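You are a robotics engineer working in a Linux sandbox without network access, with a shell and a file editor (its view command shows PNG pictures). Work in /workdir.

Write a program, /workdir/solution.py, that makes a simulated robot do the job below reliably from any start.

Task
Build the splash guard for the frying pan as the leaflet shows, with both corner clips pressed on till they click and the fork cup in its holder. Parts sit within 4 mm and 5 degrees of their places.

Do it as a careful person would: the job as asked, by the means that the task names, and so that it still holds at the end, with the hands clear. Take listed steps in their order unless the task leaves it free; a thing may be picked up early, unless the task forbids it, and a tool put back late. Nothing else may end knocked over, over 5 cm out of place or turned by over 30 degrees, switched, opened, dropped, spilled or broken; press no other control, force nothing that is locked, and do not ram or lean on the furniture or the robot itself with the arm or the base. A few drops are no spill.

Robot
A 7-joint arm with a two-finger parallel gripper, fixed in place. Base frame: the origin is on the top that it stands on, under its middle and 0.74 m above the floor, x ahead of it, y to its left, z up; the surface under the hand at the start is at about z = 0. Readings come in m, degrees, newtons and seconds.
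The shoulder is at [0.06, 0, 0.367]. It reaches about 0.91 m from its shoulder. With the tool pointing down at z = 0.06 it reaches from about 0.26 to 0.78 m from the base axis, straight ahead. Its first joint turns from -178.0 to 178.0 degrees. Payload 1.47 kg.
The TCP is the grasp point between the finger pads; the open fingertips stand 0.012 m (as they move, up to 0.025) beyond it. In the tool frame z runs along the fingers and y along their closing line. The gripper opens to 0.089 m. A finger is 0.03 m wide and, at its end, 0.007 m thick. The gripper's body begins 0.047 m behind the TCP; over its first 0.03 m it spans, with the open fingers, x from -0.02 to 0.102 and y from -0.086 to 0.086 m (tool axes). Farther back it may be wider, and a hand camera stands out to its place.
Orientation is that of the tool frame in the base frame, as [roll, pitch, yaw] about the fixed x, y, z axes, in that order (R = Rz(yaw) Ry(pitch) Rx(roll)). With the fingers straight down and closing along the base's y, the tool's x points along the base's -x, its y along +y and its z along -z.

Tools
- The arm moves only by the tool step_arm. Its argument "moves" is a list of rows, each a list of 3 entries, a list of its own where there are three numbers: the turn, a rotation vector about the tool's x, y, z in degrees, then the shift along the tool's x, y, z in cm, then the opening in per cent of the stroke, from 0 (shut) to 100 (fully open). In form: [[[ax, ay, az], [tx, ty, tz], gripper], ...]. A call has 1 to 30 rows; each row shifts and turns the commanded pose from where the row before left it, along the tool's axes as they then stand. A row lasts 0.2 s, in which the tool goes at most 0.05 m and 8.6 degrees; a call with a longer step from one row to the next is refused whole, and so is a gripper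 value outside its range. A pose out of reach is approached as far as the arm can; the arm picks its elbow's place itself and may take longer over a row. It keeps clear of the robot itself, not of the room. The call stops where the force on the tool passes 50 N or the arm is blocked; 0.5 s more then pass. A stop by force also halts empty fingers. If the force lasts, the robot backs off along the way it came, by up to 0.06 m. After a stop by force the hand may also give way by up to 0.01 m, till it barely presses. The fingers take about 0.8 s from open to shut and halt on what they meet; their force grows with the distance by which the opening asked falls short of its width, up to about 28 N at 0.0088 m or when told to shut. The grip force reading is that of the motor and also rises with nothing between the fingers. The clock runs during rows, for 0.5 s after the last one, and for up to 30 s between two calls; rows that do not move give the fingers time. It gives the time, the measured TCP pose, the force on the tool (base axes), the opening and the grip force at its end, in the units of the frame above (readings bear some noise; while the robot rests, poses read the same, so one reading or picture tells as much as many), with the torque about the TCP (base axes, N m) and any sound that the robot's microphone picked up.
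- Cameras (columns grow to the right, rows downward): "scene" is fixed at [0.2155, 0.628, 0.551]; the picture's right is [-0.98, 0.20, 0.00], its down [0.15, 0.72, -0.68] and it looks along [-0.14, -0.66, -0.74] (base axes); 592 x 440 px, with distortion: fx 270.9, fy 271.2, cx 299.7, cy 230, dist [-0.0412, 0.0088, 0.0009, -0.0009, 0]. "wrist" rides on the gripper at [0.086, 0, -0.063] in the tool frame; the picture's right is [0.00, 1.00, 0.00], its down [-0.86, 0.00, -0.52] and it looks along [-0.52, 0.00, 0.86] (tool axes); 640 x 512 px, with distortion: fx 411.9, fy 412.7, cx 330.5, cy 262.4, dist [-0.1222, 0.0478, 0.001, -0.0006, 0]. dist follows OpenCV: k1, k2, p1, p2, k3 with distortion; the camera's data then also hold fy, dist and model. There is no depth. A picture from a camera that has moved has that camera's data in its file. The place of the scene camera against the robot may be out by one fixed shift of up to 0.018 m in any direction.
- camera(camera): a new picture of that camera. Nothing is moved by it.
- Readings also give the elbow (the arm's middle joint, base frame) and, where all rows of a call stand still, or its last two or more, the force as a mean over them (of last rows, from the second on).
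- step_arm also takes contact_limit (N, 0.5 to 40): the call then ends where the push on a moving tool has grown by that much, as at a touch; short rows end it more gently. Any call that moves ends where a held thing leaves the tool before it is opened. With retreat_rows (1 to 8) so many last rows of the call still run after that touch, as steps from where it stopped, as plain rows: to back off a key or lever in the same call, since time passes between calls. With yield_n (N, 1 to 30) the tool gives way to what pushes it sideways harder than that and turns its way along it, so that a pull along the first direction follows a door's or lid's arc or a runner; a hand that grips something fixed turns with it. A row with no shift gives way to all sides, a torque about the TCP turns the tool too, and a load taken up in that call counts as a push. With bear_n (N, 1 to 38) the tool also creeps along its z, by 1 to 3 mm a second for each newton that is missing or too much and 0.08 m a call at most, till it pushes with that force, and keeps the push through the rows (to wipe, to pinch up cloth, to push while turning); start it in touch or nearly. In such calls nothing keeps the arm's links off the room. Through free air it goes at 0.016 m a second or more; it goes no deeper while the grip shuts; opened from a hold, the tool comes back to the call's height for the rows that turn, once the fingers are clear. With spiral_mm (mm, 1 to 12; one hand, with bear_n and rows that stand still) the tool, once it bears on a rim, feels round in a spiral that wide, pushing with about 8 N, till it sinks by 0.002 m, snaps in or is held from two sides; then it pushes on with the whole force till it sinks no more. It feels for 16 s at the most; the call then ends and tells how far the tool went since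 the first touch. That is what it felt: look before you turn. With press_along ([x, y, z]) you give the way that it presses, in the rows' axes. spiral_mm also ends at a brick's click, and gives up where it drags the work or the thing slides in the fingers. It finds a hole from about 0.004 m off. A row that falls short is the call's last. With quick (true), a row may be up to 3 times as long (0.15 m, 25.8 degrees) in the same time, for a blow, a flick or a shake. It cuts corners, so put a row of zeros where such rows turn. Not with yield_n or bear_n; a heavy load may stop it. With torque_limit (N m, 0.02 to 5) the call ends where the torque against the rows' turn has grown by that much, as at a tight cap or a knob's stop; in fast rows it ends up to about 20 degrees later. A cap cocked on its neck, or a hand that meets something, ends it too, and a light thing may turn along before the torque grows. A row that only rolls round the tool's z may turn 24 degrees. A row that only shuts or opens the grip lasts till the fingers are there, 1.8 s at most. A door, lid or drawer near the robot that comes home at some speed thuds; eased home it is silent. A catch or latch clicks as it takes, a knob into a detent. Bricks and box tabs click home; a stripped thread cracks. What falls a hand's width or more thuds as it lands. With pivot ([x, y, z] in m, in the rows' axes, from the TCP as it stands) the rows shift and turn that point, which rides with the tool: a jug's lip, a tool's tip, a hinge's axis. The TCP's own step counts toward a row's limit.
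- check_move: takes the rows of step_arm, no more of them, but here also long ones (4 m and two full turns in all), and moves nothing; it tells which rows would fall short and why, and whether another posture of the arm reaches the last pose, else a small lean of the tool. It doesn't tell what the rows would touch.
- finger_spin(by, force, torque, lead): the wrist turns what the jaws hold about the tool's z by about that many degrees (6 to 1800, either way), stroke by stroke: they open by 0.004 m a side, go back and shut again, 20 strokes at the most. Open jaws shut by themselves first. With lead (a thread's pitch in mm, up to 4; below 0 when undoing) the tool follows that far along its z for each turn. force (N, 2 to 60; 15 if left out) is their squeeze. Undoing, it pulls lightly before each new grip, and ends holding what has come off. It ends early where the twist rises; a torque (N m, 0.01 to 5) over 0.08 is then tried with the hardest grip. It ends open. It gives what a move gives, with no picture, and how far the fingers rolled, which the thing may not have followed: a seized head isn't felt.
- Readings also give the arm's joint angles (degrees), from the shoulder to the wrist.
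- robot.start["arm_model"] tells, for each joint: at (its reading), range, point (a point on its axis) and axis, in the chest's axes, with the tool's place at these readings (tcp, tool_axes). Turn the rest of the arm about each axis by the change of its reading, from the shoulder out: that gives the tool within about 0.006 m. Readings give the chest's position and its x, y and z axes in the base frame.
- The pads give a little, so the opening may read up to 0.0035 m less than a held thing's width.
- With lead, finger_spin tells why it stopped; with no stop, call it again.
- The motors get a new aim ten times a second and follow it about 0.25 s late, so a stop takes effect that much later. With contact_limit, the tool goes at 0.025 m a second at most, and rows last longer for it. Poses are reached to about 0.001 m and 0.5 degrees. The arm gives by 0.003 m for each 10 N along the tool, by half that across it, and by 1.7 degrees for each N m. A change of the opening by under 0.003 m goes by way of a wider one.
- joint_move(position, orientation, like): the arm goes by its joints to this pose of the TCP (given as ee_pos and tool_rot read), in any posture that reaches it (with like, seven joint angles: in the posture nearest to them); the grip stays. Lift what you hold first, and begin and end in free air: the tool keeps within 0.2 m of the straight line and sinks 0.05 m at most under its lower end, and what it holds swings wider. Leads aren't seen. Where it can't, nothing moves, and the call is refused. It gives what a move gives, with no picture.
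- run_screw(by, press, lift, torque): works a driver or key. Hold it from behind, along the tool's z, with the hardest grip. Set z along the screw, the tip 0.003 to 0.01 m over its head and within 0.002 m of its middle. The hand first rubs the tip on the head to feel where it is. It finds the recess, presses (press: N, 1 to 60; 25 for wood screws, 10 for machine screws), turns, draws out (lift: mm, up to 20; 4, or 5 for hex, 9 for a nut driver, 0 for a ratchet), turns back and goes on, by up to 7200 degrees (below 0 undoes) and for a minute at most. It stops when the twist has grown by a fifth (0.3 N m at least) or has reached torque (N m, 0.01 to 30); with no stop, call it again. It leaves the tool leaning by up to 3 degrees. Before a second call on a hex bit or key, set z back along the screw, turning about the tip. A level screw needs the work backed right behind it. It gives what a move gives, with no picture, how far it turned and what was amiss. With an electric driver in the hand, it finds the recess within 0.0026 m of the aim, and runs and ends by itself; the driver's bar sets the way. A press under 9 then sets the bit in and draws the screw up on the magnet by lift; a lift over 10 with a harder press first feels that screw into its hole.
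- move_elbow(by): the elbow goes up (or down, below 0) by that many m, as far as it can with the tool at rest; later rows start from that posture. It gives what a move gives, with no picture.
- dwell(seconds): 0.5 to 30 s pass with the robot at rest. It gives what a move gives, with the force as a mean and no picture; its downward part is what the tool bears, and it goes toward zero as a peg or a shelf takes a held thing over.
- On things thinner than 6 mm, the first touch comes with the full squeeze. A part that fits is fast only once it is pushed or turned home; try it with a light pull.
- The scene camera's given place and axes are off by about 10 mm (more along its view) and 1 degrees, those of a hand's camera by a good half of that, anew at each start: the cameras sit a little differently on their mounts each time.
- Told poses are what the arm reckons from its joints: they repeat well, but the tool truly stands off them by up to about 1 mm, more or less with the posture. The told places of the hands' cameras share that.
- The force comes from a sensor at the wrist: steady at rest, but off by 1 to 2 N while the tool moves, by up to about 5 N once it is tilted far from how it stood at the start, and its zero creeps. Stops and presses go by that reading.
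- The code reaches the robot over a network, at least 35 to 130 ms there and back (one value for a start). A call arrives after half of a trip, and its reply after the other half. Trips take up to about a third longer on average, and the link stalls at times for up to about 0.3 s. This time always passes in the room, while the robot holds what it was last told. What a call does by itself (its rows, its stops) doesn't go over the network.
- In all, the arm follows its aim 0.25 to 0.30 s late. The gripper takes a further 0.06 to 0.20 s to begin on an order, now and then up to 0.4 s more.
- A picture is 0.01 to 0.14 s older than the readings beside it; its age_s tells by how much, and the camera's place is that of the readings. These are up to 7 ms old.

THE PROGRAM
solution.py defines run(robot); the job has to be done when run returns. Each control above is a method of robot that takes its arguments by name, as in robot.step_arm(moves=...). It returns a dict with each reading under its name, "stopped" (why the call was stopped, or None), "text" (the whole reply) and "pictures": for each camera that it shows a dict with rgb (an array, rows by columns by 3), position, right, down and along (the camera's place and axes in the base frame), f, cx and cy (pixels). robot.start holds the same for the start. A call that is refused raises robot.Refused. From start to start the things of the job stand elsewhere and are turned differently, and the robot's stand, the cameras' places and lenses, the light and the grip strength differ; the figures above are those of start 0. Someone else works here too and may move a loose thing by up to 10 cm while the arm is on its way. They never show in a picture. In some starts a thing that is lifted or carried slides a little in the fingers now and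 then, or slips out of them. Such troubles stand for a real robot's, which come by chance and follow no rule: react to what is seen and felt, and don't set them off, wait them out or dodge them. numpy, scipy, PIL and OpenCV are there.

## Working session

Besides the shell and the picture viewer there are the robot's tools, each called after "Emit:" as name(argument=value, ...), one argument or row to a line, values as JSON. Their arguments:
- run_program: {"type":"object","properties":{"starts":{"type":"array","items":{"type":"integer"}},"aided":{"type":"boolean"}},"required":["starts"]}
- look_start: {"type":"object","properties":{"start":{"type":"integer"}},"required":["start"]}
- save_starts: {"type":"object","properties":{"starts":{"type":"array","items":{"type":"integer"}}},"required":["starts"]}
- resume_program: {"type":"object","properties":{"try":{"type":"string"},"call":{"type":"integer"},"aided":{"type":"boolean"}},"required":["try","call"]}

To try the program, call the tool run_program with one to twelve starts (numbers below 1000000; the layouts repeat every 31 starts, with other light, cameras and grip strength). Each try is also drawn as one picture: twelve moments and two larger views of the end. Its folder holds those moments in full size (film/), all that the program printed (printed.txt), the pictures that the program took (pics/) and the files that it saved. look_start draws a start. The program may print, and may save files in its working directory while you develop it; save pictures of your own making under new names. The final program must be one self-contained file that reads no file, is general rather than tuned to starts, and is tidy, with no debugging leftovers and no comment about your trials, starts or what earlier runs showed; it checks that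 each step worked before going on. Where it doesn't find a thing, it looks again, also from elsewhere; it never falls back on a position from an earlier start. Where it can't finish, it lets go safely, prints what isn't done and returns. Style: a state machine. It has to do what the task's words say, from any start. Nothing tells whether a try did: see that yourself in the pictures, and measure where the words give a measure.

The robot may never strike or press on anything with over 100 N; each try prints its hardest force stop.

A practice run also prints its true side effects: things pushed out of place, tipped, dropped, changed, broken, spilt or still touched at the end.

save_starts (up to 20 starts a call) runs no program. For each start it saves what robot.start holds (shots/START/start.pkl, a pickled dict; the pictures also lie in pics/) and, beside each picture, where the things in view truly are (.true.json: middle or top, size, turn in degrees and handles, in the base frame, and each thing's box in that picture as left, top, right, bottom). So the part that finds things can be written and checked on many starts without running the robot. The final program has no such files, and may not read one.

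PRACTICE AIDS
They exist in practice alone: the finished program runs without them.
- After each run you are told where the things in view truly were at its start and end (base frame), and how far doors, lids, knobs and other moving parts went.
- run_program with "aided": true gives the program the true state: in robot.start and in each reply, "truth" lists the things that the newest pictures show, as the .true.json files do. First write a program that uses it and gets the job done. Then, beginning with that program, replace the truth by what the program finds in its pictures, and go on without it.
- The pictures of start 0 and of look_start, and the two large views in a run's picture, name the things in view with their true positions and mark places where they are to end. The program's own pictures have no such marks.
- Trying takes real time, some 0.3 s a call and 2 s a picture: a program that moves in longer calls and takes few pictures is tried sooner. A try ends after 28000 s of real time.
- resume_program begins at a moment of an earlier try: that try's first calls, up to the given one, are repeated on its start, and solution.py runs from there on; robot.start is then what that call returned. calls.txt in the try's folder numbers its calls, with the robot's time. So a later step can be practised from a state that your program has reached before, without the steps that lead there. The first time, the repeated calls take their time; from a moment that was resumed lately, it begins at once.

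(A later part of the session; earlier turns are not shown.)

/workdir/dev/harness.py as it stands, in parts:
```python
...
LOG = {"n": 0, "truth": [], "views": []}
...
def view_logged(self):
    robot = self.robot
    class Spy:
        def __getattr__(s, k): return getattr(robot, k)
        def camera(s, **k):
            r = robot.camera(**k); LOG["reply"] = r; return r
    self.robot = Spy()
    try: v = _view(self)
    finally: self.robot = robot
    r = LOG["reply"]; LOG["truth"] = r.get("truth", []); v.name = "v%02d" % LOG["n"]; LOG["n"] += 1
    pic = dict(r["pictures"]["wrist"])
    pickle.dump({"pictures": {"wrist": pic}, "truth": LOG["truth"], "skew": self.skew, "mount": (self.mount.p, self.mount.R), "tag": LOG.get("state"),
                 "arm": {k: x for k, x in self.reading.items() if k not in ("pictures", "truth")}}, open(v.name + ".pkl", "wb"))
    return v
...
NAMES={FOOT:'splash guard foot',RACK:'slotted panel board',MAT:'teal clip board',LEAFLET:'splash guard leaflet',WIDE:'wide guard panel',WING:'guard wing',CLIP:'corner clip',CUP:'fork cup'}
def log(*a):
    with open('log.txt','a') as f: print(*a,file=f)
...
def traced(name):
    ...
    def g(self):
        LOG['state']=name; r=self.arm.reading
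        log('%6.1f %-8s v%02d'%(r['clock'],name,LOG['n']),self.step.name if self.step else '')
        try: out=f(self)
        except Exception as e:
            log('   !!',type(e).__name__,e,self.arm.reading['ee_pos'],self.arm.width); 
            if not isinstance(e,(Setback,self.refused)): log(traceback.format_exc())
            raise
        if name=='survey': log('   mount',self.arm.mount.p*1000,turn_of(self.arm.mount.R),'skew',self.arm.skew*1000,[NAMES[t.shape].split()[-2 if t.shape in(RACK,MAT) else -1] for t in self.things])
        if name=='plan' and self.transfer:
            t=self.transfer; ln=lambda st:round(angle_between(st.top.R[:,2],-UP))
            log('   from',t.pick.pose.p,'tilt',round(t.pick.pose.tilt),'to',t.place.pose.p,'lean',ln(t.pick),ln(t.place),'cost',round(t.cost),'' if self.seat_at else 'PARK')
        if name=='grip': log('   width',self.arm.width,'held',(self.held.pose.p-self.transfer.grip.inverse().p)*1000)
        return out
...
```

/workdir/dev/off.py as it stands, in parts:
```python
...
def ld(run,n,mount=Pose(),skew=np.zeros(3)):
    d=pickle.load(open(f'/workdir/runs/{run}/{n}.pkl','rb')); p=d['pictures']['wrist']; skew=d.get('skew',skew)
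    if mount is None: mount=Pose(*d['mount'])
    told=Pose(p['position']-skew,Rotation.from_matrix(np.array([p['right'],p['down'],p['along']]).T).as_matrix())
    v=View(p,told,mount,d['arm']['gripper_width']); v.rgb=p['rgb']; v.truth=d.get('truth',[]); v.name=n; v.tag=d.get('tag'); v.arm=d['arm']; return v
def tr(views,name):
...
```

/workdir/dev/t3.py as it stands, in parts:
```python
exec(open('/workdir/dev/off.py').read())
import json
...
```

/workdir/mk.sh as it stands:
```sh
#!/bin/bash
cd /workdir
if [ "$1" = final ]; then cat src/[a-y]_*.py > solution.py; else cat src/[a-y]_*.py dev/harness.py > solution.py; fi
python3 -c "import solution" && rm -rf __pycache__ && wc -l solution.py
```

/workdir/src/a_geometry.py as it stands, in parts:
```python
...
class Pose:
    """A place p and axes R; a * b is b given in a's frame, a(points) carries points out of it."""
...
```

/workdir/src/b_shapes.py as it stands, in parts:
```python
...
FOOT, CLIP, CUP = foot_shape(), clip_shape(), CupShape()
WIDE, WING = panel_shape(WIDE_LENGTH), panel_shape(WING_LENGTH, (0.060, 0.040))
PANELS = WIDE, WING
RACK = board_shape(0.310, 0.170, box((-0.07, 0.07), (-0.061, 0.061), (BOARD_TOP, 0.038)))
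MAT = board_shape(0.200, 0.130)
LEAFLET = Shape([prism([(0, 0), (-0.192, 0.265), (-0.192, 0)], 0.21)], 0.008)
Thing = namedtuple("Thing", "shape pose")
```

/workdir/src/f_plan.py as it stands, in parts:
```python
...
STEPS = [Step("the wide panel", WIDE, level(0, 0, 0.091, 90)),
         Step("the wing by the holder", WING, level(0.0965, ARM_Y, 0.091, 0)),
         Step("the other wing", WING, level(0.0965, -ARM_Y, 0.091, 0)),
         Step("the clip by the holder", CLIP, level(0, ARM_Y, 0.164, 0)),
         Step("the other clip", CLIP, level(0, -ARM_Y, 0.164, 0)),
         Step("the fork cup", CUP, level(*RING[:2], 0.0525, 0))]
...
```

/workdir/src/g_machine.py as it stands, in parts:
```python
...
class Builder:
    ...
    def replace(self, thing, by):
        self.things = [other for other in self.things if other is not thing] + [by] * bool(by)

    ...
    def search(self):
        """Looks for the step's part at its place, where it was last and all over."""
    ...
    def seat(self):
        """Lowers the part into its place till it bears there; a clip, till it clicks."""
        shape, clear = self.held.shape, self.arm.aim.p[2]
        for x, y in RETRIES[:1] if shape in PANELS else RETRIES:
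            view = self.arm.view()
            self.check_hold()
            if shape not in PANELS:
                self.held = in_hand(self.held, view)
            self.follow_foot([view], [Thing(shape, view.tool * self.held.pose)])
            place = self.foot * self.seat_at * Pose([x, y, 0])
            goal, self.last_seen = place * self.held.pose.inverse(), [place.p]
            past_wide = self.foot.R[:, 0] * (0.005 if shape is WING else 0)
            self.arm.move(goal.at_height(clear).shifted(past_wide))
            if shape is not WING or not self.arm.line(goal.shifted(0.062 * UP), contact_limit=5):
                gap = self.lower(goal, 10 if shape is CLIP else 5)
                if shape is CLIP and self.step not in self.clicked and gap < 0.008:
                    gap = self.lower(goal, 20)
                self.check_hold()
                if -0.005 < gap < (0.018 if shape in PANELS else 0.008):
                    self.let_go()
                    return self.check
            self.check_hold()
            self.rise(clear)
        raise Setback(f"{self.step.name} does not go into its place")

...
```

```bash
cd /workdir; cat > dev/lg.py <<'E'
import sys,glob,re
# prints the noteworthy lines of logs
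for d in sorted(glob.glob('/workdir/runs/%s_start*'%sys.argv[1])):
    L=open(d+'/log.txt').read().split('\n'); print('==',d.split('/')[-1],L[1][:60])
    state=''
    for i,l in enumerate(L):
        if re.match(r'\s*\d+\.\d ',l): state=l.strip(); continue
        m=re.search(r'true-est\[(\S+) (\S+) (\S+)\]',l); bad=False
        if m and 'held' not in l: bad=max(abs(float(x)) for x in m.groups()[:2])>2.5 or abs(float(m.group(3)))>4
        m2=re.search(r'held .*true-est\[(\S+) (\S+) (\S+)\]',l)
        if m2: bad=max(abs(float(x)) for x in m2.groups())>2.8
        g=re.search(r'lower gap (\S+)',l)
        if g and abs(float(g.group(1)))>3: bad=True
        sp=re.search(r'\] (0\.\d\d) true',l)
        if sp and float(sp.group(1))<0.66: bad=True
        if bad or any(k in l for k in ('!!','NONE','False','none','confirmed','PARK','Traceback','find ')): print(state[:40],'|',l.strip()[:170])
E
python3 dev/lg.py 012
```

```text
== 012_start0    mount [ 7.263 -0.37  11.88 ] [-0.223 -0.036 -0.087] skew 
84.3 check    v11 the wide panel | confirmed v11 splash guard leaflet [0.123 0.466 0.   ] [-1.315 -3.184  0.   ]
110.2 seat     v14 the wing by the holde | foot [-0.03  -0.291] 0.13 true-est[-0.0 -0.9 -0.0] tilt 0/0 | held [ 0.1 -0.  -0. ] [0. 0. 0.] true-est[-0.4 0.3 -0.4] tilt 0/0
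151.1 seat     v18 the other wing | foot [0.573 0.465] 0.15 true-est[-0.5 -1.6 -0.0] tilt 0/0 | held [ 0.8  0.  -0.3] [0. 0. 0.] true-est[-0.5 -0.6 0.8] tilt 0/0
217.1 seat     v26 the other clip | foot [0.34  0.394] 0.31 true-est[0.0 -0.9 -0.0] tilt 0/0 | held [-1.2  0.5  5.1] [-0.   0.1  0. ] true-est[-0.6 0.7 -0.0] tilt 0/0
261.2 inspect  v32 | foot [-0.193  1.082] 0.04 true-est[0.0 -1.3 -0.0] tilt 0/0
== 012_start14    mount [-0.378 -0.313 -7.195] [-0.035  0.042  0.095] skew 
71.2 seat     v10 the wide panel | foot [0.186 0.074] 0.01 true-est[-0.7 -0.4 0.0] tilt 0/0 | held [-0.9 -0.   0.3] [0. 0. 0.] true-est[-0.2 0.2 -0.7] tilt 0/0
111.3 seat     v14 the wing by the holde | foot [-0.01   0.028] 0.02 true-est[-0.7 -0.4 0.0] tilt 0/0 | held [-0.   0.   0.5] [0. 0. 0.] true-est[0.1 -0.4 -7.5] tilt 0/1
111.3 seat     v14 the wing by the holde | lower gap 9.1 xy [ 0.436 -0.072] F [-0.1, -0.4, -0.8]  stopped in row 3: the force on the tool chang
150.9 seat     v18 the other wing | foot [ 1.027 -1.109] -0.59 true-est[-1.7 -0.3 0.0] tilt 0/0 | held [0.2 0.  0.4] [0. 0. 0.] true-est[0.2 -0.6 -5.5] tilt 0/1
150.9 seat     v18 the other wing | lower gap 6.9 xy [-1.141 -0.65 ] F [-2.5, 0.6, -0.7]  stopped in row 3: the force on the tool chang
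173.7 grip     v21 the clip by the holde | over v21 NONE true-est[7.9 60.4 -0.3] tilt 0/0
173.7 grip     v21 the clip by the holde | !! Mishap the clip by the holder is not where it was [0.3754, 0.4765, 0.0484] 0.0501
182.9 search   v22 the clip by the holde | at_place the clip by the holder none
182.9 search   v22 the clip by the holde | find corner clip ('corner clip', array([0.384, 0.541, 0.02 ]), 0, 0.61, 'true-est[-0.8 -4.3 -0.0] tilt 0/0')
182.9 search   v22 the clip by the holde | confirmed v24 splash guard foot [ 0.408  0.231 -0.   ] [-2.048 -2.133  0.   ]
182.9 search   v22 the clip by the holde | confirmed v24 corner clip [0.384 0.541 0.02 ] [-1.243 -3.056  0.   ]
182.9 search   v22 the clip by the holde | at_place the clip by the holder none
244.2 seat     v32 the other clip | foot [-0.003 -0.67 ] 0.18 true-est[-0.2 -0.0 0.0] tilt 0/0 | held [ 1.7 -0.  -2.8] [ 0. -0. -0.] true-est[-1.4 -0.6 -2.8] tilt 0/0
253.4 examine  v34 the fork cup | confirmed v34 splash guard leaflet [0.051 0.44  0.   ] [5.296 0.265 0.   ]
298.2 check    v39 the fork cup | at_place the fork cup none
== 012_start2    mount [ 1.684 -1.53   1.833] [0.016 0.255 0.164] skew [ 1
111.4 seat     v14 the wing by the holde | foot [-0.654 -0.226] 0.11 true-est[-0.8 0.8 -0.0] tilt 0/0 | held [-0.1 -0.  -0.5] [0. 0. 0.] true-est[-1.0 0.7 -0.9] tilt 0/0
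111.4 seat     v14 the wing by the holde | lower gap 6.2 xy [ 0.384 -0.277] F [0.2, 0.8, -1.3]  stopped in row 3: the force on the tool chang
127.5 check    v15 the wing by the holde | confirmed v15 splash guard leaflet [0.056 0.507 0.   ] [-1.042 -5.146  0.   ]
232.3 check    v27 the other clip | at_place the other clip True [-0.968  0.203  4.471] [0.  0.  0.2] 0.85 true-est[-0.2 -0.1 -4.5] tilt 0/0
254.2 seat     v30 the fork cup | foot [-0.818 -1.153] 0.03 true-est[-1.2 1.0 -0.0] tilt 0/0 | held [ 1.   0.2 -1.7] [ 0.  0. -0.] true-est[-0.3 0.5 -2.0] tilt 0/0
== 012_start20    mount [ -3.272   2.321 -10.633] [ 0.015  0.556 -0.178] sk
111.3 seat     v14 the wing by the holde | foot [-0.395 -0.723] 0.21 true-est[-0.5 -0.8 0.0] tilt 0/0 | held [ 0.4  0.  -0.3] [0. 0. 0.] true-est[0.1 0.4 -0.9] tilt 0/0
220.5 seat     v26 the other clip | foot [0.485 0.31 ] 0.13 true-est[-0.7 -1.1 0.0] tilt 0/0 | held [ 1.8 -0.3 -2.6] [ 0.   0.1 -0. ] true-est[-0.6 -0.6 -1.8] tilt 0/0
235.5 grip     v29 the fork cup | over v29 NONE true-est[-55.3 -78.4 -2.1] tilt 11/0
235.5 grip     v29 the fork cup | !! Mishap the fork cup is not where it was [0.2394, 0.5577, 0.077] 0.0684
245.0 search   v30 the fork cup | at_place the fork cup none
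245.0 search   v30 the fork cup | find fork cup ('fork cup', array([0.191, 0.48 , 0.043]), 0, 0.83, 'true-est[-0.6 0.1 0.5] tilt 0/0')
245.0 search   v30 the fork cup | confirmed v33 splash guard leaflet [0.092 0.492 0.   ] [ 2.276 -3.217  0.   ]
245.0 search   v30 the fork cup | at_place the fork cup none
279.2 seat     v36 the fork cup | foot [-0.342 -0.619] 0.05 true-est[-0.3 -0.6 0.0] tilt 0/0 | held [ 0.6 -0.3 -0.7] [ 0.   0.1 -0. ] true-est[0.6 0.4 -1.2] tilt 0/0
296.2 inspect  v38 | confirmed v40 splash guard leaflet [0.095 0.489 0.   ] [-1.688  9.317  0.   ]
== 012_start27    mount [ 1.309  0.925 -9.034] [-0.333  0.129  0.48 ] skew 
70.8 seat     v10 the wide panel | foot [-0.224 -0.361] 0.02 true-est[-0.3 -0.7 0.0] tilt 0/0 | held [ 0.1 -0.  -0.3] [0. 0. 0.] true-est[0.3 0.6 -7.1] tilt 0/0
70.8 seat     v10 the wide panel | lower gap 6.7 xy [0.226 0.396] F [0.0, 0.2, 0.7]  stopped in row 9: the force on the tool chang
111.1 seat     v14 the wing by the holde | foot [ 0.169 -0.018] 0.09 true-est[-0.5 -0.8 0.0] tilt 0/0 | held [0.7 0.  0.3] [0. 0. 0.] true-est[0.6 -0.3 -6.8] tilt 0/0
111.1 seat     v14 the wing by the holde | lower gap 17.2 xy [ 0.546 -0.203] F [0.0, 0.4, -0.5]  stopped in row 3: the force on the tool chang
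178.0 grip     v21 the clip by the holde | over v21 NONE true-est[-94.1 -14.7 -0.4] tilt 0/0
178.0 grip     v21 the clip by the holde | !! Mishap the clip by the holder is not where it was [0.5276, 0.2318, 0.0402] 0.05
188.1 search   v22 the clip by the holde | at_place the clip by the holder none
188.1 search   v22 the clip by the holde | find corner clip ('corner clip', array([0.435, 0.218, 0.012]), 0, 0.88, 'true-est[-1.3 -0.6 -0.0] tilt 0/0')
188.1 search   v22 the clip by the holde | at_place the clip by the holder False [-1.076 -3.878 24.144] [ 0.3 -0.2 -3.6] 0.60 true-est[154.9 -65.0 -176.1] tilt 0/0
206.0 approach v26 the clip by the holde | over v26 [ 3.  -3.9 -0. ] 0.51 true-est[152.0 -61.1 -176.1] tilt 0/0
211.3 grip     v27 the clip by the holde | over v27 NONE true-est[152.0 -61.1 -176.1] tilt 0/0
211.3 grip     v27 the clip by the holde | !! Mishap the clip by the holder is not where it was [0.2822, 0.2781, 0.2152] 0.05
218.9 search   v28 the clip by the holde | at_place the clip by the holder none
218.9 search   v28 the clip by the holde | find corner clip ('corner clip', array([0.424, 0.565, 0.012]), 0, 0.67, 'true-est[-0.6 -1.7 -0.0] tilt 0/0')
218.9 search   v28 the clip by the holde | find corner clip ('corner clip', array([0.435, 0.217, 0.012]), 0, 0.89, 'true-est[-1.5 -0.4 -0.0] tilt 0/0')
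218.9 search   v28 the clip by the holde | at_place the clip by the holder none
257.7 seat     v34 the clip by the holde | foot [-0.122 -0.837] 0.59 true-est[1.2 -1.9 0.0] tilt 0/0 | held [ 0.  -0.7 -0.8] [ 0.  0. -0.] true-est[-0.2 -0.1 -1.2] tilt 0/1
308.6 plan     v42 the fork cup | from [ 0.4   -0.198  0.032] tilt 90 to [0.34  0.46  0.032] lean 15 0 cost 63 PARK
308.6 approach v42 the fork cup | over v42 NONE true-est[-180.4 697.9 -8.0] tilt 90/90
308.6 approach v42 the fork cup | !! Mishap the fork cup is not where it was [0.4181, -0.201, 0.1308] 0.0684
320.9 search   v43 the fork cup | at_place the fork cup none
320.9 search   v43 the fork cup | find fork cup ('fork cup', array([0.22 , 0.5  , 0.024]), 90, 0.82, 'true-est[0.3 -0.0 -0.0] tilt 90/90')
320.9 search   v43 the fork cup | at_place the fork cup none
342.1 examine  v47 the fork cup | confirmed v47 fork cup [0.22  0.5   0.024] [-0.061  1.293  0.   ]
393.1 check    v52 the fork cup | at_place the fork cup none
393.1 check    v52 the fork cup | at_place the fork cup True [ 2.363 -0.141  5.61 ] [ 0.   0.5 -0. ] 0.93 true-est[-1.1 -0.0 -5.1] tilt 1/0
== 012_start3    mount [ 0.15   0.717 -2.149] [-0.537  0.404 -0.042] skew 
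69.1 carry    v10 the wide panel | !! Mishap the wide panel has slipped out of the fingers [0.2725, -0.1808, 0.2608] 0.0
74.8 search   v10 the wide panel | at_place the wide panel none
74.8 search   v10 the wide panel | find wide guard panel ('guard wing', array([ 0.273, -0.187,  0.083]), 2, 0.82, 'true-est[-2.2 59.8 0.0] tilt 2/2')
74.8 search   v10 the wide panel | confirmed v12 guard wing [ 0.27  -0.128  0.082] [ 0.355  2.196 -0.   ]
74.8 search   v10 the wide panel | confirmed v13 guard wing [ 0.268 -0.073  0.082] [-2.797  4.951  0.   ]
74.8 search   v10 the wide panel | at_place the wide panel False [-0.151 -0.179 22.661] [0.1 8.  0.5] 0.56 true-est[102.4 -339.1 -30.7] tilt 8/2
94.3 approach v14 the wide panel | over v14 NONE true-est[102.4 -339.1 -30.7] tilt 8/2
94.3 approach v14 the wide panel | !! Mishap the wide panel is not where it was [0.172, 0.1649, 0.2983] 0.026
102.6 search   v15 the wide panel | at_place the wide panel none
102.6 search   v15 the wide panel | find wide guard panel ('wide guard panel', array([ 0.274, -0.183,  0.083]), 0, 0.77, 'true-est[1.1 0.7 0.1] tilt 0/2')
102.6 search   v15 the wide panel | at_place the wide panel none
161.9 check    v22 the wide panel | confirmed v22 guard wing [ 0.265 -0.068  0.082] [ 1.736 -0.64  -0.   ]
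189.0 seat     v25 the wing by the holde | foot [ 0.414 -0.642] 0.37 true-est[0.6 -0.0 0.0] tilt 0/0 | held [ 0.5 -0.  -0.2] [0. 0. 0.] true-est[1.5 0.2 0.1] tilt 0/0
209.6 examine  v27 the other wing | confirmed v27 guard wing [ 0.267 -0.069  0.082] [ 3.311  2.645 -0.   ]
246.9 check    v30 the other wing | confirmed v30 slotted panel board [ 0.27  -0.129 -0.   ] [ 5.784 -0.754 -0.   ]
285.5 grip     v36 the other clip | over v36 NONE true-est[3.5 -87.7 -0.3] tilt 0/0
285.5 grip     v36 the other clip | !! Mishap the other clip is not where it was [0.4195, 0.3753, 0.039] 0.05
295.4 search   v37 the other clip | at_place the other clip none
295.4 search   v37 the other clip | find corner clip ('corner clip', array([0.415, 0.286, 0.012]), 0, 0.62, 'true-est[1.6 -0.4 -0.0] tilt 0/0')
295.4 search   v37 the other clip | at_place the other clip none
332.6 seat     v43 the other clip | foot [0.098 0.454] 0.25 true-est[0.3 -0.8 0.0] tilt 0/0 | held [ 0.2 -0.2  1.9] [ 0.   3.1 -0. ] true-est[-0.7 -0.8 0.9] tilt 3/3
381.0 inspect  v49 | confirmed v51 splash guard leaflet [ 0.015  0.454 -0.   ] [-5.002  6.708  0.   ]
```

```bash
cd /workdir; python3 - <<'E'
s=open('dev/harness.py').read()
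s=s.replace('"tag": LOG.get("state"),','"tag": LOG.get("state"), "things": [(KEYS[t.shape], t.pose.p, t.pose.R) for t in LOG["b"].things], "built": [STEPS.index(t) for t in LOG["b"].built], "step": STEPS.index(LOG["b"].step) if LOG["b"].step else None,')
s=s.replace("def log(*a):","KEYS={FOOT:'FOOT',RACK:'RACK',MAT:'MAT',LEAFLET:'LEAFLET',WIDE:'WIDE',WING:'WING',CLIP:'CLIP',CUP:'CUP'}\ndef log(*a):")
s=s.replace("LOG['state']=name;","LOG['state']=name; LOG['b']=self;")
open('dev/harness.py','w').write(s)
s=open('dev/off.py').read()
s=s.replace("v.arm=d['arm']; return v","v.arm=d['arm']; v.run=run\n    v.things=[Thing(globals()[k],Pose(p,R)) for k,p,R in d.get('things',[])]; v.built=[STEPS[i] for i in d.get('built',[])]; v.step=None if d.get('step') is None else STEPS[d['step']]\n    v.foot=next((t.pose for t in v.things if t.shape is FOOT),None); v.known=v.things+[Thing(t.shape,v.foot*t.place) for t in v.built if v.foot]\n    return v")
open('dev/off.py','w').write(s)
s=open('dev/lg.py').read()
s=s.replace("        if m2: bad=max(abs(float(x)) for x in m2.groups())>2.8","        if m2: bad=max(abs(float(x)) for x in m2.groups()[:2])>2.5 or abs(float(m2.group(3)))>10")
s=s.replace("if g and abs(float(g.group(1)))>3","if g and abs(float(g.group(1)))>(11 if 'panel' in state or 'wing' in state else 3)")
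s=s.replace("if sp and float","if sp and 'held' not in l and float")
s=s.replace("        if bad or any(","        if 'leaflet' in l or ('search' in state and l.endswith('none')): continue\n        if bad or any(")
open('dev/lg.py','w').write(s)
s=open('src/g_machine.py').read()
s=s.replace("0.018 if shape in PANELS","0.022 if shape in PANELS")
open('src/g_machine.py','w').write(s)
E
./mk.sh; df -h /workdir | tail -1; du -sh runs/012_start3
```

```text
1556 solution.py
/dev/vda        252G  2.5G   79G   3% /
76M	runs/012_start3
```

Emit:
run_program(
  starts=[1,4,6,7,8,9,10,11,12,13,15,16],
  aided=true,
)

```text
start 1: the program ran to its end; ended at 305 s after 173 calls; force stops 0; side effects: none; picture: runs/013_start1/film.png
truly, at the start (base frame, m): splash guard foot middle [0.357, 0.285, 0.033], turned 84.0 degrees; wide guard panel middle [0.367, -0.083, 0.083], turned 0.0 degrees; guard wing middle [0.367, -0.028, 0.083], turned 180.0 degrees; guard wing middle [0.367, 0.027, 0.083], turned 180.0 degrees; fork cup middle [0.293, 0.537, 0.051], turned -56.0 degrees; corner clip middle [0.521, 0.616, 0.012], turned 144.0 degrees; corner clip middle [0.415, 0.597, 0.02], turned 97.0 degrees; teal clip board middle [0.36, 0.565, 0.004], turned 90.0 degrees; splash guard leaflet middle [0.0, 0.539, 0.133], turned 103.0 degrees
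truly, at the end (base frame, m): splash guard foot middle [0.357, 0.285, 0.033], turned 84.0 degrees; wide guard panel middle [0.263, 0.266, 0.091], turned 84.0 degrees; guard wing middle [0.344, 0.122, 0.091], turned 174.0 degrees; guard wing middle [0.374, 0.391, 0.091], turned 174.0 degrees; fork cup middle [0.416, 0.431, 0.053], turned -73.0 degrees; corner clip middle [0.248, 0.132, 0.164], turned -6.0 degrees; corner clip middle [0.278, 0.401, 0.164], turned 173.0 degrees
grip: the fork cup is not where it was
The splash guard is built.

start 4: the program ran to its end; ended at 877 s after 491 calls; force stops 0; side effects: none; picture: runs/013_start4/film.png
truly, at the start (base frame, m): splash guard foot middle [0.367, 0.282, 0.033], turned 92.0 degrees; wide guard panel middle [0.344, -0.08, 0.083], turned -5.0 degrees; guard wing middle [0.349, -0.026, 0.083], turned 175.0 degrees; guard wing middle [0.354, 0.029, 0.083], turned 175.0 degrees; fork cup middle [0.286, 0.578, 0.051], turned -12.0 degrees; corner clip middle [0.36, 0.726, 0.012], turned -10.0 degrees; corner clip middle [0.516, 0.413, 0.012], turned 77.0 degrees; slotted panel board middle [0.348, -0.028, 0.019], turned 85.0 degrees
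truly, at the end (base frame, m): splash guard foot middle [0.367, 0.282, 0.033], turned 92.0 degrees; wide guard panel middle [0.276, 0.253, 0.091], turned 92.0 degrees; guard wing middle [0.363, 0.039, 0.054], turned 175.0 degrees; guard wing middle [0.367, 0.39, 0.091], turned -178.0 degrees; fork cup middle [0.286, 0.578, 0.051], turned -12.0 degrees; corner clip middle [0.36, 0.726, 0.012], turned -10.0 degrees; corner clip middle [0.516, 0.413, 0.012], turned 77.0 degrees; slotted panel board middle [0.348, -0.028, 0.019], turned 85.0 degrees
carry: the wide panel has slipped out of the fingers
carry: the wide panel has slipped out of the fingers
carry: the wing by the holder has slipped out of the fingers
carry: the arm was stopped on its way (the held thing left the tool; the commanded pose is now the measured one)
examine: the other wing is not where it was
examine: the other wing is not where it was
examine: the other wing is not where it was
examine: the other wing is not where it was
examine: the other wing is not where it was
examine: the other wing is not where it was
examine: the other wing is not where it was
Not done: the other wing, the clip by the holder, the other clip, the fork cup

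start 6: the program ran to its end; ended at 222 s after 136 calls; force stops 0; side effects: none; picture: runs/013_start6/film.png
truly, at the start (base frame, m): splash guard foot middle [0.248, 0.272, 0.033], turned -85.0 degrees; wide guard panel middle [0.304, -0.091, 0.083], turned -2.0 degrees; guard wing middle [0.306, -0.036, 0.083], turned 178.0 degrees; guard wing middle [0.308, 0.019, 0.083], turned 178.0 degrees; fork cup middle [0.137, 0.676, 0.043], turned -89.0 degrees; corner clip middle [0.324, 0.766, 0.012], turned 18.0 degrees; corner clip middle [0.45, 0.374, 0.012], turned -25.0 degrees; slotted panel board middle [0.306, -0.039, 0.019], turned 88.0 degrees
truly, at the end (base frame, m): splash guard foot middle [0.248, 0.272, 0.033], turned -85.0 degrees; wide guard panel middle [0.304, -0.091, 0.083], turned -2.0 degrees; guard wing middle [0.306, -0.036, 0.083], turned 178.0 degrees; guard wing middle [0.308, 0.019, 0.083], turned 178.0 degrees; fork cup middle [0.137, 0.676, 0.043], turned -89.0 degrees; corner clip middle [0.324, 0.766, 0.012], turned 18.0 degrees; corner clip middle [0.45, 0.374, 0.012], turned -25.0 degrees; slotted panel board middle [0.306, -0.039, 0.019], turned 88.0 degrees
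examine: the wide panel is not where it was
examine: the wide panel is not where it was
examine: the wide panel is not where it was
examine: the wide panel is not where it was
examine: the wide panel is not where it was
examine: the wide panel is not where it was
examine: the wide panel is not where it was
search: the wide panel is nowhere to be seen
Not done: the wide panel, the wing by the holder, the other wing, the clip by the holder, the other clip, the fork cup

start 7: the program ran to its end; ended at 459 s after 261 calls; force stops 0; side effects: none; picture: runs/013_start7/film.png
truly, at the start (base frame, m): splash guard foot middle [0.296, 0.332, 0.033], turned 89.0 degrees; wide guard panel middle [0.345, -0.045, 0.083], turned 8.0 degrees; guard wing middle [0.337, 0.009, 0.083], turned -172.0 degrees; guard wing middle [0.33, 0.064, 0.083], turned -172.0 degrees; fork cup middle [0.347, 0.734, 0.043], turned -38.0 degrees; corner clip middle [0.455, 0.352, 0.012], turned -86.0 degrees; corner clip middle [0.446, 0.548, 0.012], turned 139.0 degrees; teal clip board middle [0.294, 0.604, 0.004], turned 88.0 degrees; splash guard leaflet middle [-0.066, 0.543, 0.133], turned 99.0 degrees
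truly, at the end (base frame, m): splash guard foot middle [0.296, 0.332, 0.033], turned 89.0 degrees; wide guard panel middle [0.345, -0.045, 0.083], turned 8.0 degrees; guard wing middle [0.337, 0.009, 0.083], turned -172.0 degrees; guard wing middle [0.33, 0.064, 0.083], turned -172.0 degrees; fork cup middle [0.347, 0.734, 0.043], turned -38.0 degrees; corner clip middle [0.455, 0.352, 0.012], turned -86.0 degrees; corner clip middle [0.446, 0.548, 0.012], turned 139.0 degrees
examine: the wide panel is not where it was
examine: the wide panel is not where it was
search: the wide panel is nowhere to be seen
examine: the wide panel is not where it was
examine: the wide panel is not where it was
examine: the wide panel is not where it was
search: the wide panel is nowhere to be seen
search: the wide panel is nowhere to be seen
Not done: the wide panel, the wing by the holder, the other wing, the clip by the holder, the other clip, the fork cup

start 8: the program ran to its end; ended at 507 s after 299 calls; force stops 0; side effects: none; picture: runs/013_start8/film.png
truly, at the start (base frame, m): splash guard foot middle [0.347, 0.269, 0.033], turned 85.0 degrees; wide guard panel middle [0.369, -0.081, 0.083], turned -1.0 degrees; guard wing middle [0.369, -0.026, 0.083], turned 179.0 degrees; guard wing middle [0.37, 0.029, 0.083], turned 179.0 degrees; fork cup middle [0.301, 0.567, 0.051], turned 4.0 degrees; corner clip middle [0.433, 0.52, 0.02], turned 80.0 degrees; corner clip middle [0.511, 0.289, 0.012], turned 1.0 degrees; splash guard leaflet middle [0.011, 0.548, 0.133], turned 73.0 degrees; teal clip board middle [0.38, 0.555, 0.004], turned 87.0 degrees
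truly, at the end (base frame, m): splash guard foot middle [0.347, 0.269, 0.033], turned 85.0 degrees; wide guard panel middle [0.253, 0.252, 0.091], turned 85.0 degrees; guard wing middle [0.337, 0.107, 0.091], turned 175.0 degrees; guard wing middle [0.362, 0.376, 0.091], turned 175.0 degrees; fork cup middle [0.404, 0.416, 0.053], turned 13.0 degrees; corner clip middle [0.265, 0.386, 0.164], turned 85.0 degrees; corner clip middle [0.24, 0.117, 0.164], turned -5.0 degrees
carry: the wing by the holder has slipped out of the fingers
carry: the clip by the holder has slipped out of the fingers
grip: the other clip is not where it was
grip: the hand met something on its way down
carry: the arm was stopped on its way (the held thing left the tool; the commanded pose is now the measured one)
grip: the hand met something on its way down
The splash guard is built.

start 9: the program ran to its end; ended at 263 s after 151 calls; force stops 0; side effects: none; picture: runs/013_start9/film.png
truly, at the start (base frame, m): splash guard foot middle [0.338, 0.283, 0.033], turned 88.0 degrees; wide guard panel middle [0.32, -0.076, 0.083], turned 6.0 degrees; guard wing middle [0.314, -0.021, 0.083], turned -174.0 degrees; guard wing middle [0.309, 0.034, 0.083], turned -174.0 degrees; fork cup middle [0.334, 0.535, 0.051], turned 10.0 degrees; corner clip middle [0.48, 0.505, 0.012], turned -34.0 degrees; corner clip middle [0.169, 0.497, 0.012], turned 36.0 degrees; slotted panel board middle [0.315, -0.023, 0.019], turned 96.0 degrees
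truly, at the end (base frame, m): splash guard foot middle [0.338, 0.283, 0.033], turned 88.0 degrees; wide guard panel middle [0.245, 0.258, 0.091], turned 88.0 degrees; guard wing middle [0.337, 0.12, 0.091], turned 178.0 degrees; guard wing middle [0.348, 0.39, 0.091], turned 178.0 degrees; fork cup middle [0.388, 0.433, 0.053], turned 7.0 degrees; corner clip middle [0.24, 0.123, 0.164], turned -92.0 degrees; corner clip middle [0.251, 0.393, 0.164], turned -2.0 degrees
The splash guard is built.

start 10: the program ran to its end; ended at 277 s after 152 calls; force stops 0; side effects: none; picture: runs/013_start10/film.png
truly, at the start (base frame, m): splash guard foot middle [0.3, 0.328, 0.033], turned 90.0 degrees; wide guard panel middle [0.309, -0.047, 0.083], turned -7.0 degrees; guard wing middle [0.315, 0.008, 0.083], turned 173.0 degrees; guard wing middle [0.321, 0.063, 0.083], turned 173.0 degrees; fork cup middle [0.19, 0.74, 0.043], turned 137.0 degrees; corner clip middle [0.463, 0.425, 0.012], turned 47.0 degrees; corner clip middle [0.478, 0.5, 0.012], turned -92.0 degrees; slotted panel board middle [0.315, 0.006, 0.019], turned 83.0 degrees
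truly, at the end (base frame, m): splash guard foot middle [0.3, 0.328, 0.033], turned 90.0 degrees; wide guard panel middle [0.208, 0.301, 0.091], turned 90.0 degrees; guard wing middle [0.304, 0.166, 0.091], turned 180.0 degrees; guard wing middle [0.304, 0.436, 0.091], turned -180.0 degrees; fork cup middle [0.343, 0.48, 0.053], turned 31.0 degrees; corner clip middle [0.208, 0.436, 0.164], turned 90.0 degrees; corner clip middle [0.208, 0.166, 0.164], turned -90.0 degrees
The splash guard is built.

start 11: the program ran to its end; ended at 282 s after 151 calls; force stops 0; side effects: none; picture: runs/013_start11/film.png
truly, at the start (base frame, m): splash guard foot middle [0.355, 0.229, 0.033], turned -1.0 degrees; wide guard panel middle [0.355, -0.105, 0.083], turned -12.0 degrees; guard wing middle [0.366, -0.051, 0.083], turned 168.0 degrees; guard wing middle [0.377, 0.003, 0.083], turned 168.0 degrees; fork cup middle [0.436, 0.628, 0.043], turned 127.0 degrees; corner clip middle [0.394, 0.451, 0.02], turned 73.0 degrees; corner clip middle [0.518, 0.44, 0.012], turned -104.0 degrees; splash guard leaflet middle [0.017, 0.484, 0.133], turned 88.0 degrees; teal clip board middle [0.346, 0.492, 0.004], turned 80.0 degrees
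truly, at the end (base frame, m): splash guard foot middle [0.355, 0.229, 0.033], turned -1.0 degrees; wide guard panel middle [0.329, 0.321, 0.091], turned -1.0 degrees; guard wing middle [0.193, 0.229, 0.091], turned 89.0 degrees; guard wing middle [0.462, 0.222, 0.091], turned 89.0 degrees; fork cup middle [0.505, 0.183, 0.053], turned 171.0 degrees; corner clip middle [0.464, 0.318, 0.164], turned 89.0 degrees; corner clip middle [0.194, 0.324, 0.164], turned -91.0 degrees
The splash guard is built.

start 12: the program ran to its end; ended at 268 s after 153 calls; force stops 0; side effects: none; picture: runs/013_start12/film.png
truly, at the start (base frame, m): splash guard foot middle [0.308, 0.264, 0.033], turned 89.0 degrees; wide guard panel middle [0.325, -0.084, 0.083], turned 1.0 degrees; guard wing middle [0.324, -0.029, 0.083], turned -179.0 degrees; guard wing middle [0.323, 0.026, 0.083], turned -179.0 degrees; fork cup middle [0.233, 0.766, 0.043], turned -85.0 degrees; corner clip middle [0.464, 0.282, 0.012], turned -175.0 degrees; corner clip middle [0.477, 0.469, 0.012], turned -173.0 degrees; teal clip board middle [0.319, 0.547, 0.004], turned 96.0 degrees
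truly, at the end (base frame, m): splash guard foot middle [0.308, 0.264, 0.033], turned 89.0 degrees; wide guard panel middle [0.216, 0.239, 0.091], turned 89.0 degrees; guard wing middle [0.31, 0.101, 0.091], turned 179.0 degrees; guard wing middle [0.315, 0.371, 0.091], turned 179.0 degrees; fork cup middle [0.355, 0.413, 0.053], turned 168.0 degrees; corner clip middle [0.219, 0.374, 0.164], turned 179.0 degrees; corner clip middle [0.213, 0.104, 0.164], turned 179.0 degrees
The splash guard is built.

start 13: the program ran to its end; ended at 374 s after 207 calls; force stops 0; side effects: none; picture: runs/013_start13/film.png
truly, at the start (base frame, m): splash guard foot middle [0.325, 0.233, 0.033], turned -99.0 degrees; wide guard panel middle [0.351, -0.133, 0.083], turned -6.0 degrees; guard wing middle [0.357, -0.079, 0.083], turned 174.0 degrees; guard wing middle [0.362, -0.024, 0.083], turned 174.0 degrees; fork cup middle [0.235, 0.691, 0.043], turned -40.0 degrees; corner clip middle [0.492, 0.368, 0.012], turned 164.0 degrees; corner clip middle [0.515, 0.259, 0.012], turned -160.0 degrees; slotted panel board middle [0.357, -0.081, 0.019], turned 84.0 degrees
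truly, at the end (base frame, m): splash guard foot middle [0.325, 0.233, 0.033], turned -99.0 degrees; wide guard panel middle [0.42, 0.247, 0.091], turned 81.0 degrees; guard wing middle [0.345, 0.395, 0.091], turned -9.0 degrees; guard wing middle [0.303, 0.128, 0.091], turned -9.0 degrees; fork cup middle [0.26, 0.091, 0.053], turned -35.0 degrees; corner clip middle [0.441, 0.381, 0.164], turned 171.0 degrees; corner clip middle [0.399, 0.114, 0.164], turned 171.0 degrees
carry: the arm was stopped on its way (the held thing left the tool; the commanded pose is now the measured one)
grip: the hand met something on its way down
The splash guard is built.

start 15: the program ran to its end; ended at 277 s after 152 calls; force stops 0; side effects: none; picture: runs/013_start15/film.png
truly, at the start (base frame, m): splash guard foot middle [0.317, 0.232, 0.033], turned 90.0 degrees; wide guard panel middle [0.315, -0.129, 0.083], turned -2.0 degrees; guard wing middle [0.316, -0.074, 0.083], turned 178.0 degrees; guard wing middle [0.318, -0.018, 0.083], turned 178.0 degrees; fork cup middle [0.247, 0.508, 0.051], turned 36.0 degrees; corner clip middle [0.3, 0.687, 0.012], turned -158.0 degrees; corner clip middle [0.474, 0.523, 0.012], turned -101.0 degrees; slotted panel board middle [0.316, -0.076, 0.019], turned 88.0 degrees
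truly, at the end (base frame, m): splash guard foot middle [0.317, 0.232, 0.033], turned 90.0 degrees; wide guard panel middle [0.226, 0.203, 0.091], turned 90.0 degrees; guard wing middle [0.324, 0.069, 0.091], turned -180.0 degrees; guard wing middle [0.321, 0.339, 0.091], turned -179.0 degrees; fork cup middle [0.36, 0.384, 0.053], turned 21.0 degrees; corner clip middle [0.227, 0.068, 0.164], turned -89.0 degrees; corner clip middle [0.225, 0.338, 0.164], turned -90.0 degrees
The splash guard is built.

start 16: the program ran to its end; ended at 307 s after 177 calls; force stops 0; side effects: none; picture: runs/013_start16/film.png
truly, at the start (base frame, m): splash guard foot middle [0.36, 0.176, 0.033], turned 96.0 degrees; wide guard panel middle [0.348, -0.187, 0.083], turned -4.0 degrees; guard wing middle [0.352, -0.132, 0.083], turned 176.0 degrees; guard wing middle [0.356, -0.077, 0.083], turned 176.0 degrees; fork cup middle [0.309, 0.438, 0.051], turned 160.0 degrees; corner clip middle [0.428, 0.422, 0.02], turned 86.0 degrees; corner clip middle [0.415, 0.571, 0.012], turned 112.0 degrees; teal clip board middle [0.372, 0.451, 0.004], turned 93.0 degrees; splash guard leaflet middle [-0.021, 0.437, 0.133], turned 102.0 degrees
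truly, at the end (base frame, m): splash guard foot middle [0.36, 0.176, 0.033], turned 96.0 degrees; wide guard panel middle [0.271, 0.14, 0.091], turned 96.0 degrees; guard wing middle [0.381, 0.015, 0.091], turned -174.0 degrees; guard wing middle [0.354, 0.283, 0.091], turned -174.0 degrees; fork cup middle [0.386, 0.331, 0.053], turned 151.0 degrees; corner clip middle [0.257, 0.274, 0.164], turned 96.0 degrees; corner clip middle [0.284, 0.006, 0.164], turned 6.0 degrees
carry: the wing by the holder has slipped out of the fingers
The splash guard is built.
```

```bash
cd /workdir; python3 dev/lg.py 013 | cut -c1-200 | awk '/^==/{n=0} {n++; if(n<=16) print}'
```

```text
== 013_start1    mount [ 1.293  3.345 -4.595] [-0.014  0.286 -0.455] skew 
232.9 grip     v29 the fork cup | over v29 NONE true-est[96.2 16.6 0.1] tilt 0/0
232.9 grip     v29 the fork cup | !! Mishap the fork cup is not where it was [0.2936, 0.5352, 0.0839] 0.0683
242.4 search   v30 the fork cup | find fork cup ('fork cup', array([0.39 , 0.551, 0.051]), 0, 0.99, 'true-est[0.4 1.0 0.5] tilt 0/0')
293.0 inspect  v38 | foot [-0.416  0.507] 0.05 true-est[0.0 1.0 0.0] tilt 0/0
== 013_start10    mount [-3.371 -2.752  6.08 ] [-0.686  0.282  0.209] skew 
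36.0 examine  v08 the wide panel | face v08 [-0.1 -0.4  0. ] 0.87 true-est[2.6 -0.2 -0.9] tilt 2/2
83.0 check    v11 the wide panel | confirmed v11 guard wing [0.319 0.063 0.084] [ 2.696 -3.923  0.   ]
86.7 examine  v12 the wing by the holder | confirmed v12 guard wing [0.322 0.059 0.084] [-2.316  3.573 -0.   ]
264.2 inspect  v32 | foot [ 0.307 -0.461] 0.06 true-est[1.8 0.3 -0.0] tilt 0/0
== 013_start11    mount [ 0.106 -2.994  4.492] [-0.467 -0.036 -0.217] skew 
== 013_start12    mount [2.831 0.8   4.684] [-0.079 -0.063 -0.163] skew [ 0
189.7 check    v23 the clip by the holde | at_place the clip by the holder True [-0.043  0.569  4.232] [-0.   0.1  0.4] 0.78 true-est[-0.4 -0.8 -4.2] tilt 0/0
256.6 inspect  v32 | foot [0.008 0.113] 0.09 true-est[-0.5 0.8 -0.0] tilt 0/0
== 013_start13    mount [-0.764 -1.397 -1.721] [ 0.307  0.583 -0.183] skew 
198.2 carry    v22 the clip by the holde | !! Setback the arm was stopped on its way (the held thing left the tool; the commanded pose is now the measured one) [0.3987, 0.1132, 0.2449] 0.0
206.8 search   v22 the clip by the holde | find corner clip ('corner clip', array([0.455, 0.171, 0.012]), 0, 0.93, 'true-est[0.7 -1.7 -0.0] tilt 0/0')
231.2 grip     v27 the clip by the holde | !! Setback the hand met something on its way down [0.4903, 0.3694, 0.0838] 0.0501
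239.2 search   v28 the clip by the holde | find corner clip ('corner clip', array([0.489, 0.364, 0.012]), 0, 0.57, 'true-est[3.5 4.2 -0.0] tilt 0/0')
239.2 search   v28 the clip by the holde | confirmed v30 corner clip [0.489 0.364 0.012] [1.659 6.    0.   ]
239.2 search   v28 the clip by the holde | confirmed v31 slotted panel board [ 0.356 -0.08  -0.   ] [ 0.347  2.988 -0.   ]
274.9 seat     v34 the clip by the holde | lower gap 15.2 xy [0.386 0.344] F [0.0, -0.2, 0.7]  stopped in row 3: the force on the tool chang
== 013_start15    mount [  1.818   4.457 -10.487] [-0.409 -0.669  0.116] sk
228.2 approach v28 the fork cup | over v28 [ 0.9 -0.6  0.1] 0.87 true-est[-0.6 2.6 0.4] tilt 0/0
== 013_start16    mount [ -2.096  -3.019 -10.129] [ 0.342 -0.113  0.531] sk
101.7 carry    v14 the wing by the holde | !! Mishap the wing by the holder has slipped out of the fingers [0.3562, -0.0753, 0.3256] 0.0
106.8 search   v14 the wing by the holde | find guard wing ('guard wing', array([ 0.356, -0.079,  0.083]), 2, 0.83, 'true-est[0.4 -1.0 0.2] tilt 2/0')
125.5 examine  v18 the wing by the holde | confirmed v18 guard wing [ 0.356 -0.079  0.083] [-0.158 -2.85   0.   ]
231.9 check    v29 the clip by the holde | at_place the clip by the holder True [-0.668  2.035  4.747] [-0.5 -0.1 -0.8] 0.92 true-est[0.3 -2.7 -4.7] tilt 1/0
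== 013_start4    mount [-2.307 -3.637 -4.177] [ 0.473  0.621 -0.427] skew 
65.8 carry    v10 the wide panel | !! Mishap the wide panel has slipped out of the fingers [0.344, -0.0783, 0.3353] 0.0
71.2 search   v10 the wide panel | find wide guard panel ('wide guard panel', array([ 0.341, -0.079,  0.083]), 3, 0.89, 'true-est[0.9 0.0 -0.0] tilt 3/4')
71.2 search   v10 the wide panel | confirmed v12 wide guard panel [ 0.341 -0.079  0.083] [0.38  2.476 0.   ]
105.5 carry    v16 the wide panel | !! Mishap the wide panel has slipped out of the fingers [0.3425, -0.0753, 0.3106] 0.0
110.9 search   v16 the wide panel | find wide guard panel ('wide guard panel', array([ 0.343, -0.08 ,  0.083]), 2, 0.89, 'true-est[0.1 -0.3 -0.0] tilt 2/2')
189.3 carry    v26 the wing by the holde | !! Mishap the wing by the holder has slipped out of the fingers [0.3539, 0.0332, 0.3356] 0.0
194.8 search   v26 the wing by the holde | confirmed v26 slotted panel board [ 0.348 -0.027 -0.   ] [0.798 0.665 0.   ]
194.8 search   v26 the wing by the holde | find guard wing ('guard wing', array([0.35 , 0.029, 0.083]), 2, 0.91, 'true-est[0.9 1.6 0.1] tilt 2/4')
194.8 search   v26 the wing by the holde | confirmed v28 guard wing [0.35  0.029 0.083] [0.1  4.05 0.  ]
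273.9 carry    v36 the other wing | !! Setback the arm was stopped on its way (the held thing left the tool; the commanded pose is now the measured one) [0.3751, 0.1202, 0.3353] 0.0
281.2 search   v36 the other wing | find guard wing None
281.2 search   v36 the other wing | find guard wing None
281.2 search   v36 the other wing | find guard wing None
281.2 search   v36 the other wing | find guard wing None
281.2 search   v36 the other wing | find guard wing None
== 013_start6    find wide guard panel None
0.0 survey   v00 | find wide guard panel None
0.0 survey   v00 | find guard wing None
38.0 search   v08 the wide panel | find wide guard panel ('wide guard panel', array([0.018, 0.467, 0.083]), 0, 0.84, 'true-est[286.1 -558.3 -0.0] tilt 0/2')
38.0 search   v08 the wide panel | find guard wing ('wide guard panel', array([-0.034,  0.457,  0.083]), 2, 0.82, 'true-est[337.8 -548.2 0.0] tilt 2/2')
55.3 examine  v10 the wide panel | face v10 NONE true-est[286.1 -558.3 -0.0] tilt 0/2
55.3 examine  v10 the wide panel | !! Mishap the wide panel is not where it was [-0.0444, 0.4643, 0.3606] 0.0888
60.6 search   v11 the wide panel | find wide guard panel ('guard wing', array([-0.038,  0.438,  0.083]), 2, 0.65, 'true-est[345.7 -419.0 0.0] tilt 2/2')
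60.6 search   v11 the wide panel | find wide guard panel ('wide guard panel', array([-0.091,  0.453,  0.083]), 0, 0.56, 'true-est[395.3 -543.8 -0.0] tilt 0/2')
60.6 search   v11 the wide panel | find guard wing None
71.2 examine  v13 the wide panel | face v13 NONE true-est[395.3 -543.8 -0.0] tilt 0/2
71.2 examine  v13 the wide panel | !! Mishap the wide panel is not where it was [-0.0804, 0.4533, 0.3671] 0.0888
77.9 search   v14 the wide panel | find wide guard panel ('wide guard panel', array([-0.091,  0.453,  0.083]), 0, 0.52, 'true-est[395.3 -544.0 -0.0] tilt 0/2')
77.9 search   v14 the wide panel | find guard wing None
87.6 examine  v16 the wide panel | face v16 NONE true-est[395.3 -544.0 -0.0] tilt 0/2
87.6 examine  v16 the wide panel | !! Mishap the wide panel is not where it was [-0.0807, 0.4536, 0.3668] 0.0888
== 013_start7    find wide guard panel None
0.0 survey   v00 | find wide guard panel None
0.0 survey   v00 | find guard wing None
37.2 search   v08 the wide panel | find wide guard panel ('wide guard panel', array([0.007, 0.486, 0.083]), 2, 0.53, 'true-est[338.4 -530.7 -0.1] tilt 2/2')
37.2 search   v08 the wide panel | find guard wing None
54.1 examine  v10 the wide panel | face v10 NONE true-est[338.4 -530.7 -0.1] tilt 2/2
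54.1 examine  v10 the wide panel | !! Mishap the wide panel is not where it was [-0.0546, 0.476, 0.3603] 0.0887
60.4 search   v11 the wide panel | find wide guard panel ('wide guard panel', array([0.008, 0.486, 0.083]), 2, 0.53, 'true-est[337.4 -531.0 -0.1] tilt 2/2')
60.4 search   v11 the wide panel | find guard wing None
71.4 examine  v13 the wide panel | confirmed v13 wide guard panel [0.008 0.486 0.083] None
71.4 examine  v13 the wide panel | !! Mishap the wide panel is not where it was [-0.0547, 0.4755, 0.3603] 0.0887
77.2 search   v14 the wide panel | find wide guard panel None
77.2 search   v14 the wide panel | find guard wing None
77.2 search   v14 the wide panel | find wide guard panel None
77.2 search   v14 the wide panel | find guard wing None
77.2 search   v14 the wide panel | find wide guard panel None
== 013_start8    mount [-2.552  2.848 13.458] [-0.407  0.04   0.166] skew 
104.9 carry    v14 the wing by the holde | !! Mishap the wing by the holder has slipped out of the fingers [0.3702, 0.0302, 0.3348] 0.0
110.8 search   v14 the wing by the holde | find guard wing ('guard wing', array([0.376, 0.026, 0.083]), 1, 0.87, 'true-est[-0.5 0.4 0.2] tilt 1/0')
129.7 examine  v18 the wing by the holde | confirmed v18 guard wing [0.376 0.026 0.083] [ 0.436 -1.354  0.   ]
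226.7 carry    v28 the clip by the holde | !! Mishap the clip by the holder has slipped out of the fingers [0.5109, 0.2902, 0.2165] 0.0
232.5 search   v28 the clip by the holde | find corner clip ('corner clip', array([0.52 , 0.288, 0.013]), 13, 0.78, 'true-est[-2.9 1.0 -1.1] tilt 13/0')
232.5 search   v28 the clip by the holde | confirmed v31 corner clip [0.434 0.521 0.02 ] [-0.852 -2.112  0.   ]
277.4 approach v36 the other clip | over v36 [ 0.3 -0.9 -1.9] 0.65 true-est[-3.2 1.9 0.8] tilt 13/0
284.1 grip     v37 the other clip | over v37 NONE true-est[-24.2 77.9 0.8] tilt 13/0
284.1 grip     v37 the other clip | !! Mishap the other clip is not where it was [0.5159, 0.2909, 0.0387] 0.0499
294.1 search   v38 the other clip | find corner clip ('corner clip', array([0.498, 0.367, 0.012]), 0, 0.65, 'true-est[-1.9 -2.2 -0.0] tilt 0/0')
294.1 search   v38 the other clip | confirmed v40 corner clip [0.498 0.367 0.012] [-2.816 -0.443 -0.   ]
317.7 grip     v43 the other clip | !! Setback the hand met something on its way down [0.4971, 0.3666, 0.0533] 0.0499
327.2 search   v44 the other clip | find corner clip ('corner clip', array([0.499, 0.367, 0.013]), 9, 0.69, 'true-est[-2.8 -1.9 -0.5] tilt 9/0')
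327.2 search   v44 the other clip | confirmed v46 corner clip [0.499 0.367 0.013] [-3.589 -0.476  0.   ]
327.2 search   v44 the other clip | confirmed v47 corner clip [0.495 0.366 0.013] [ 1.523 -2.862  0.   ]
== 013_start9    mount [-3.991  1.503 -5.531] [0.308 0.218 0.074] skew [ 0
251.2 inspect  v32 | foot [-0.395  0.375] 0.04 true-est[-0.4 0.6 0.0] tilt 0/0
```

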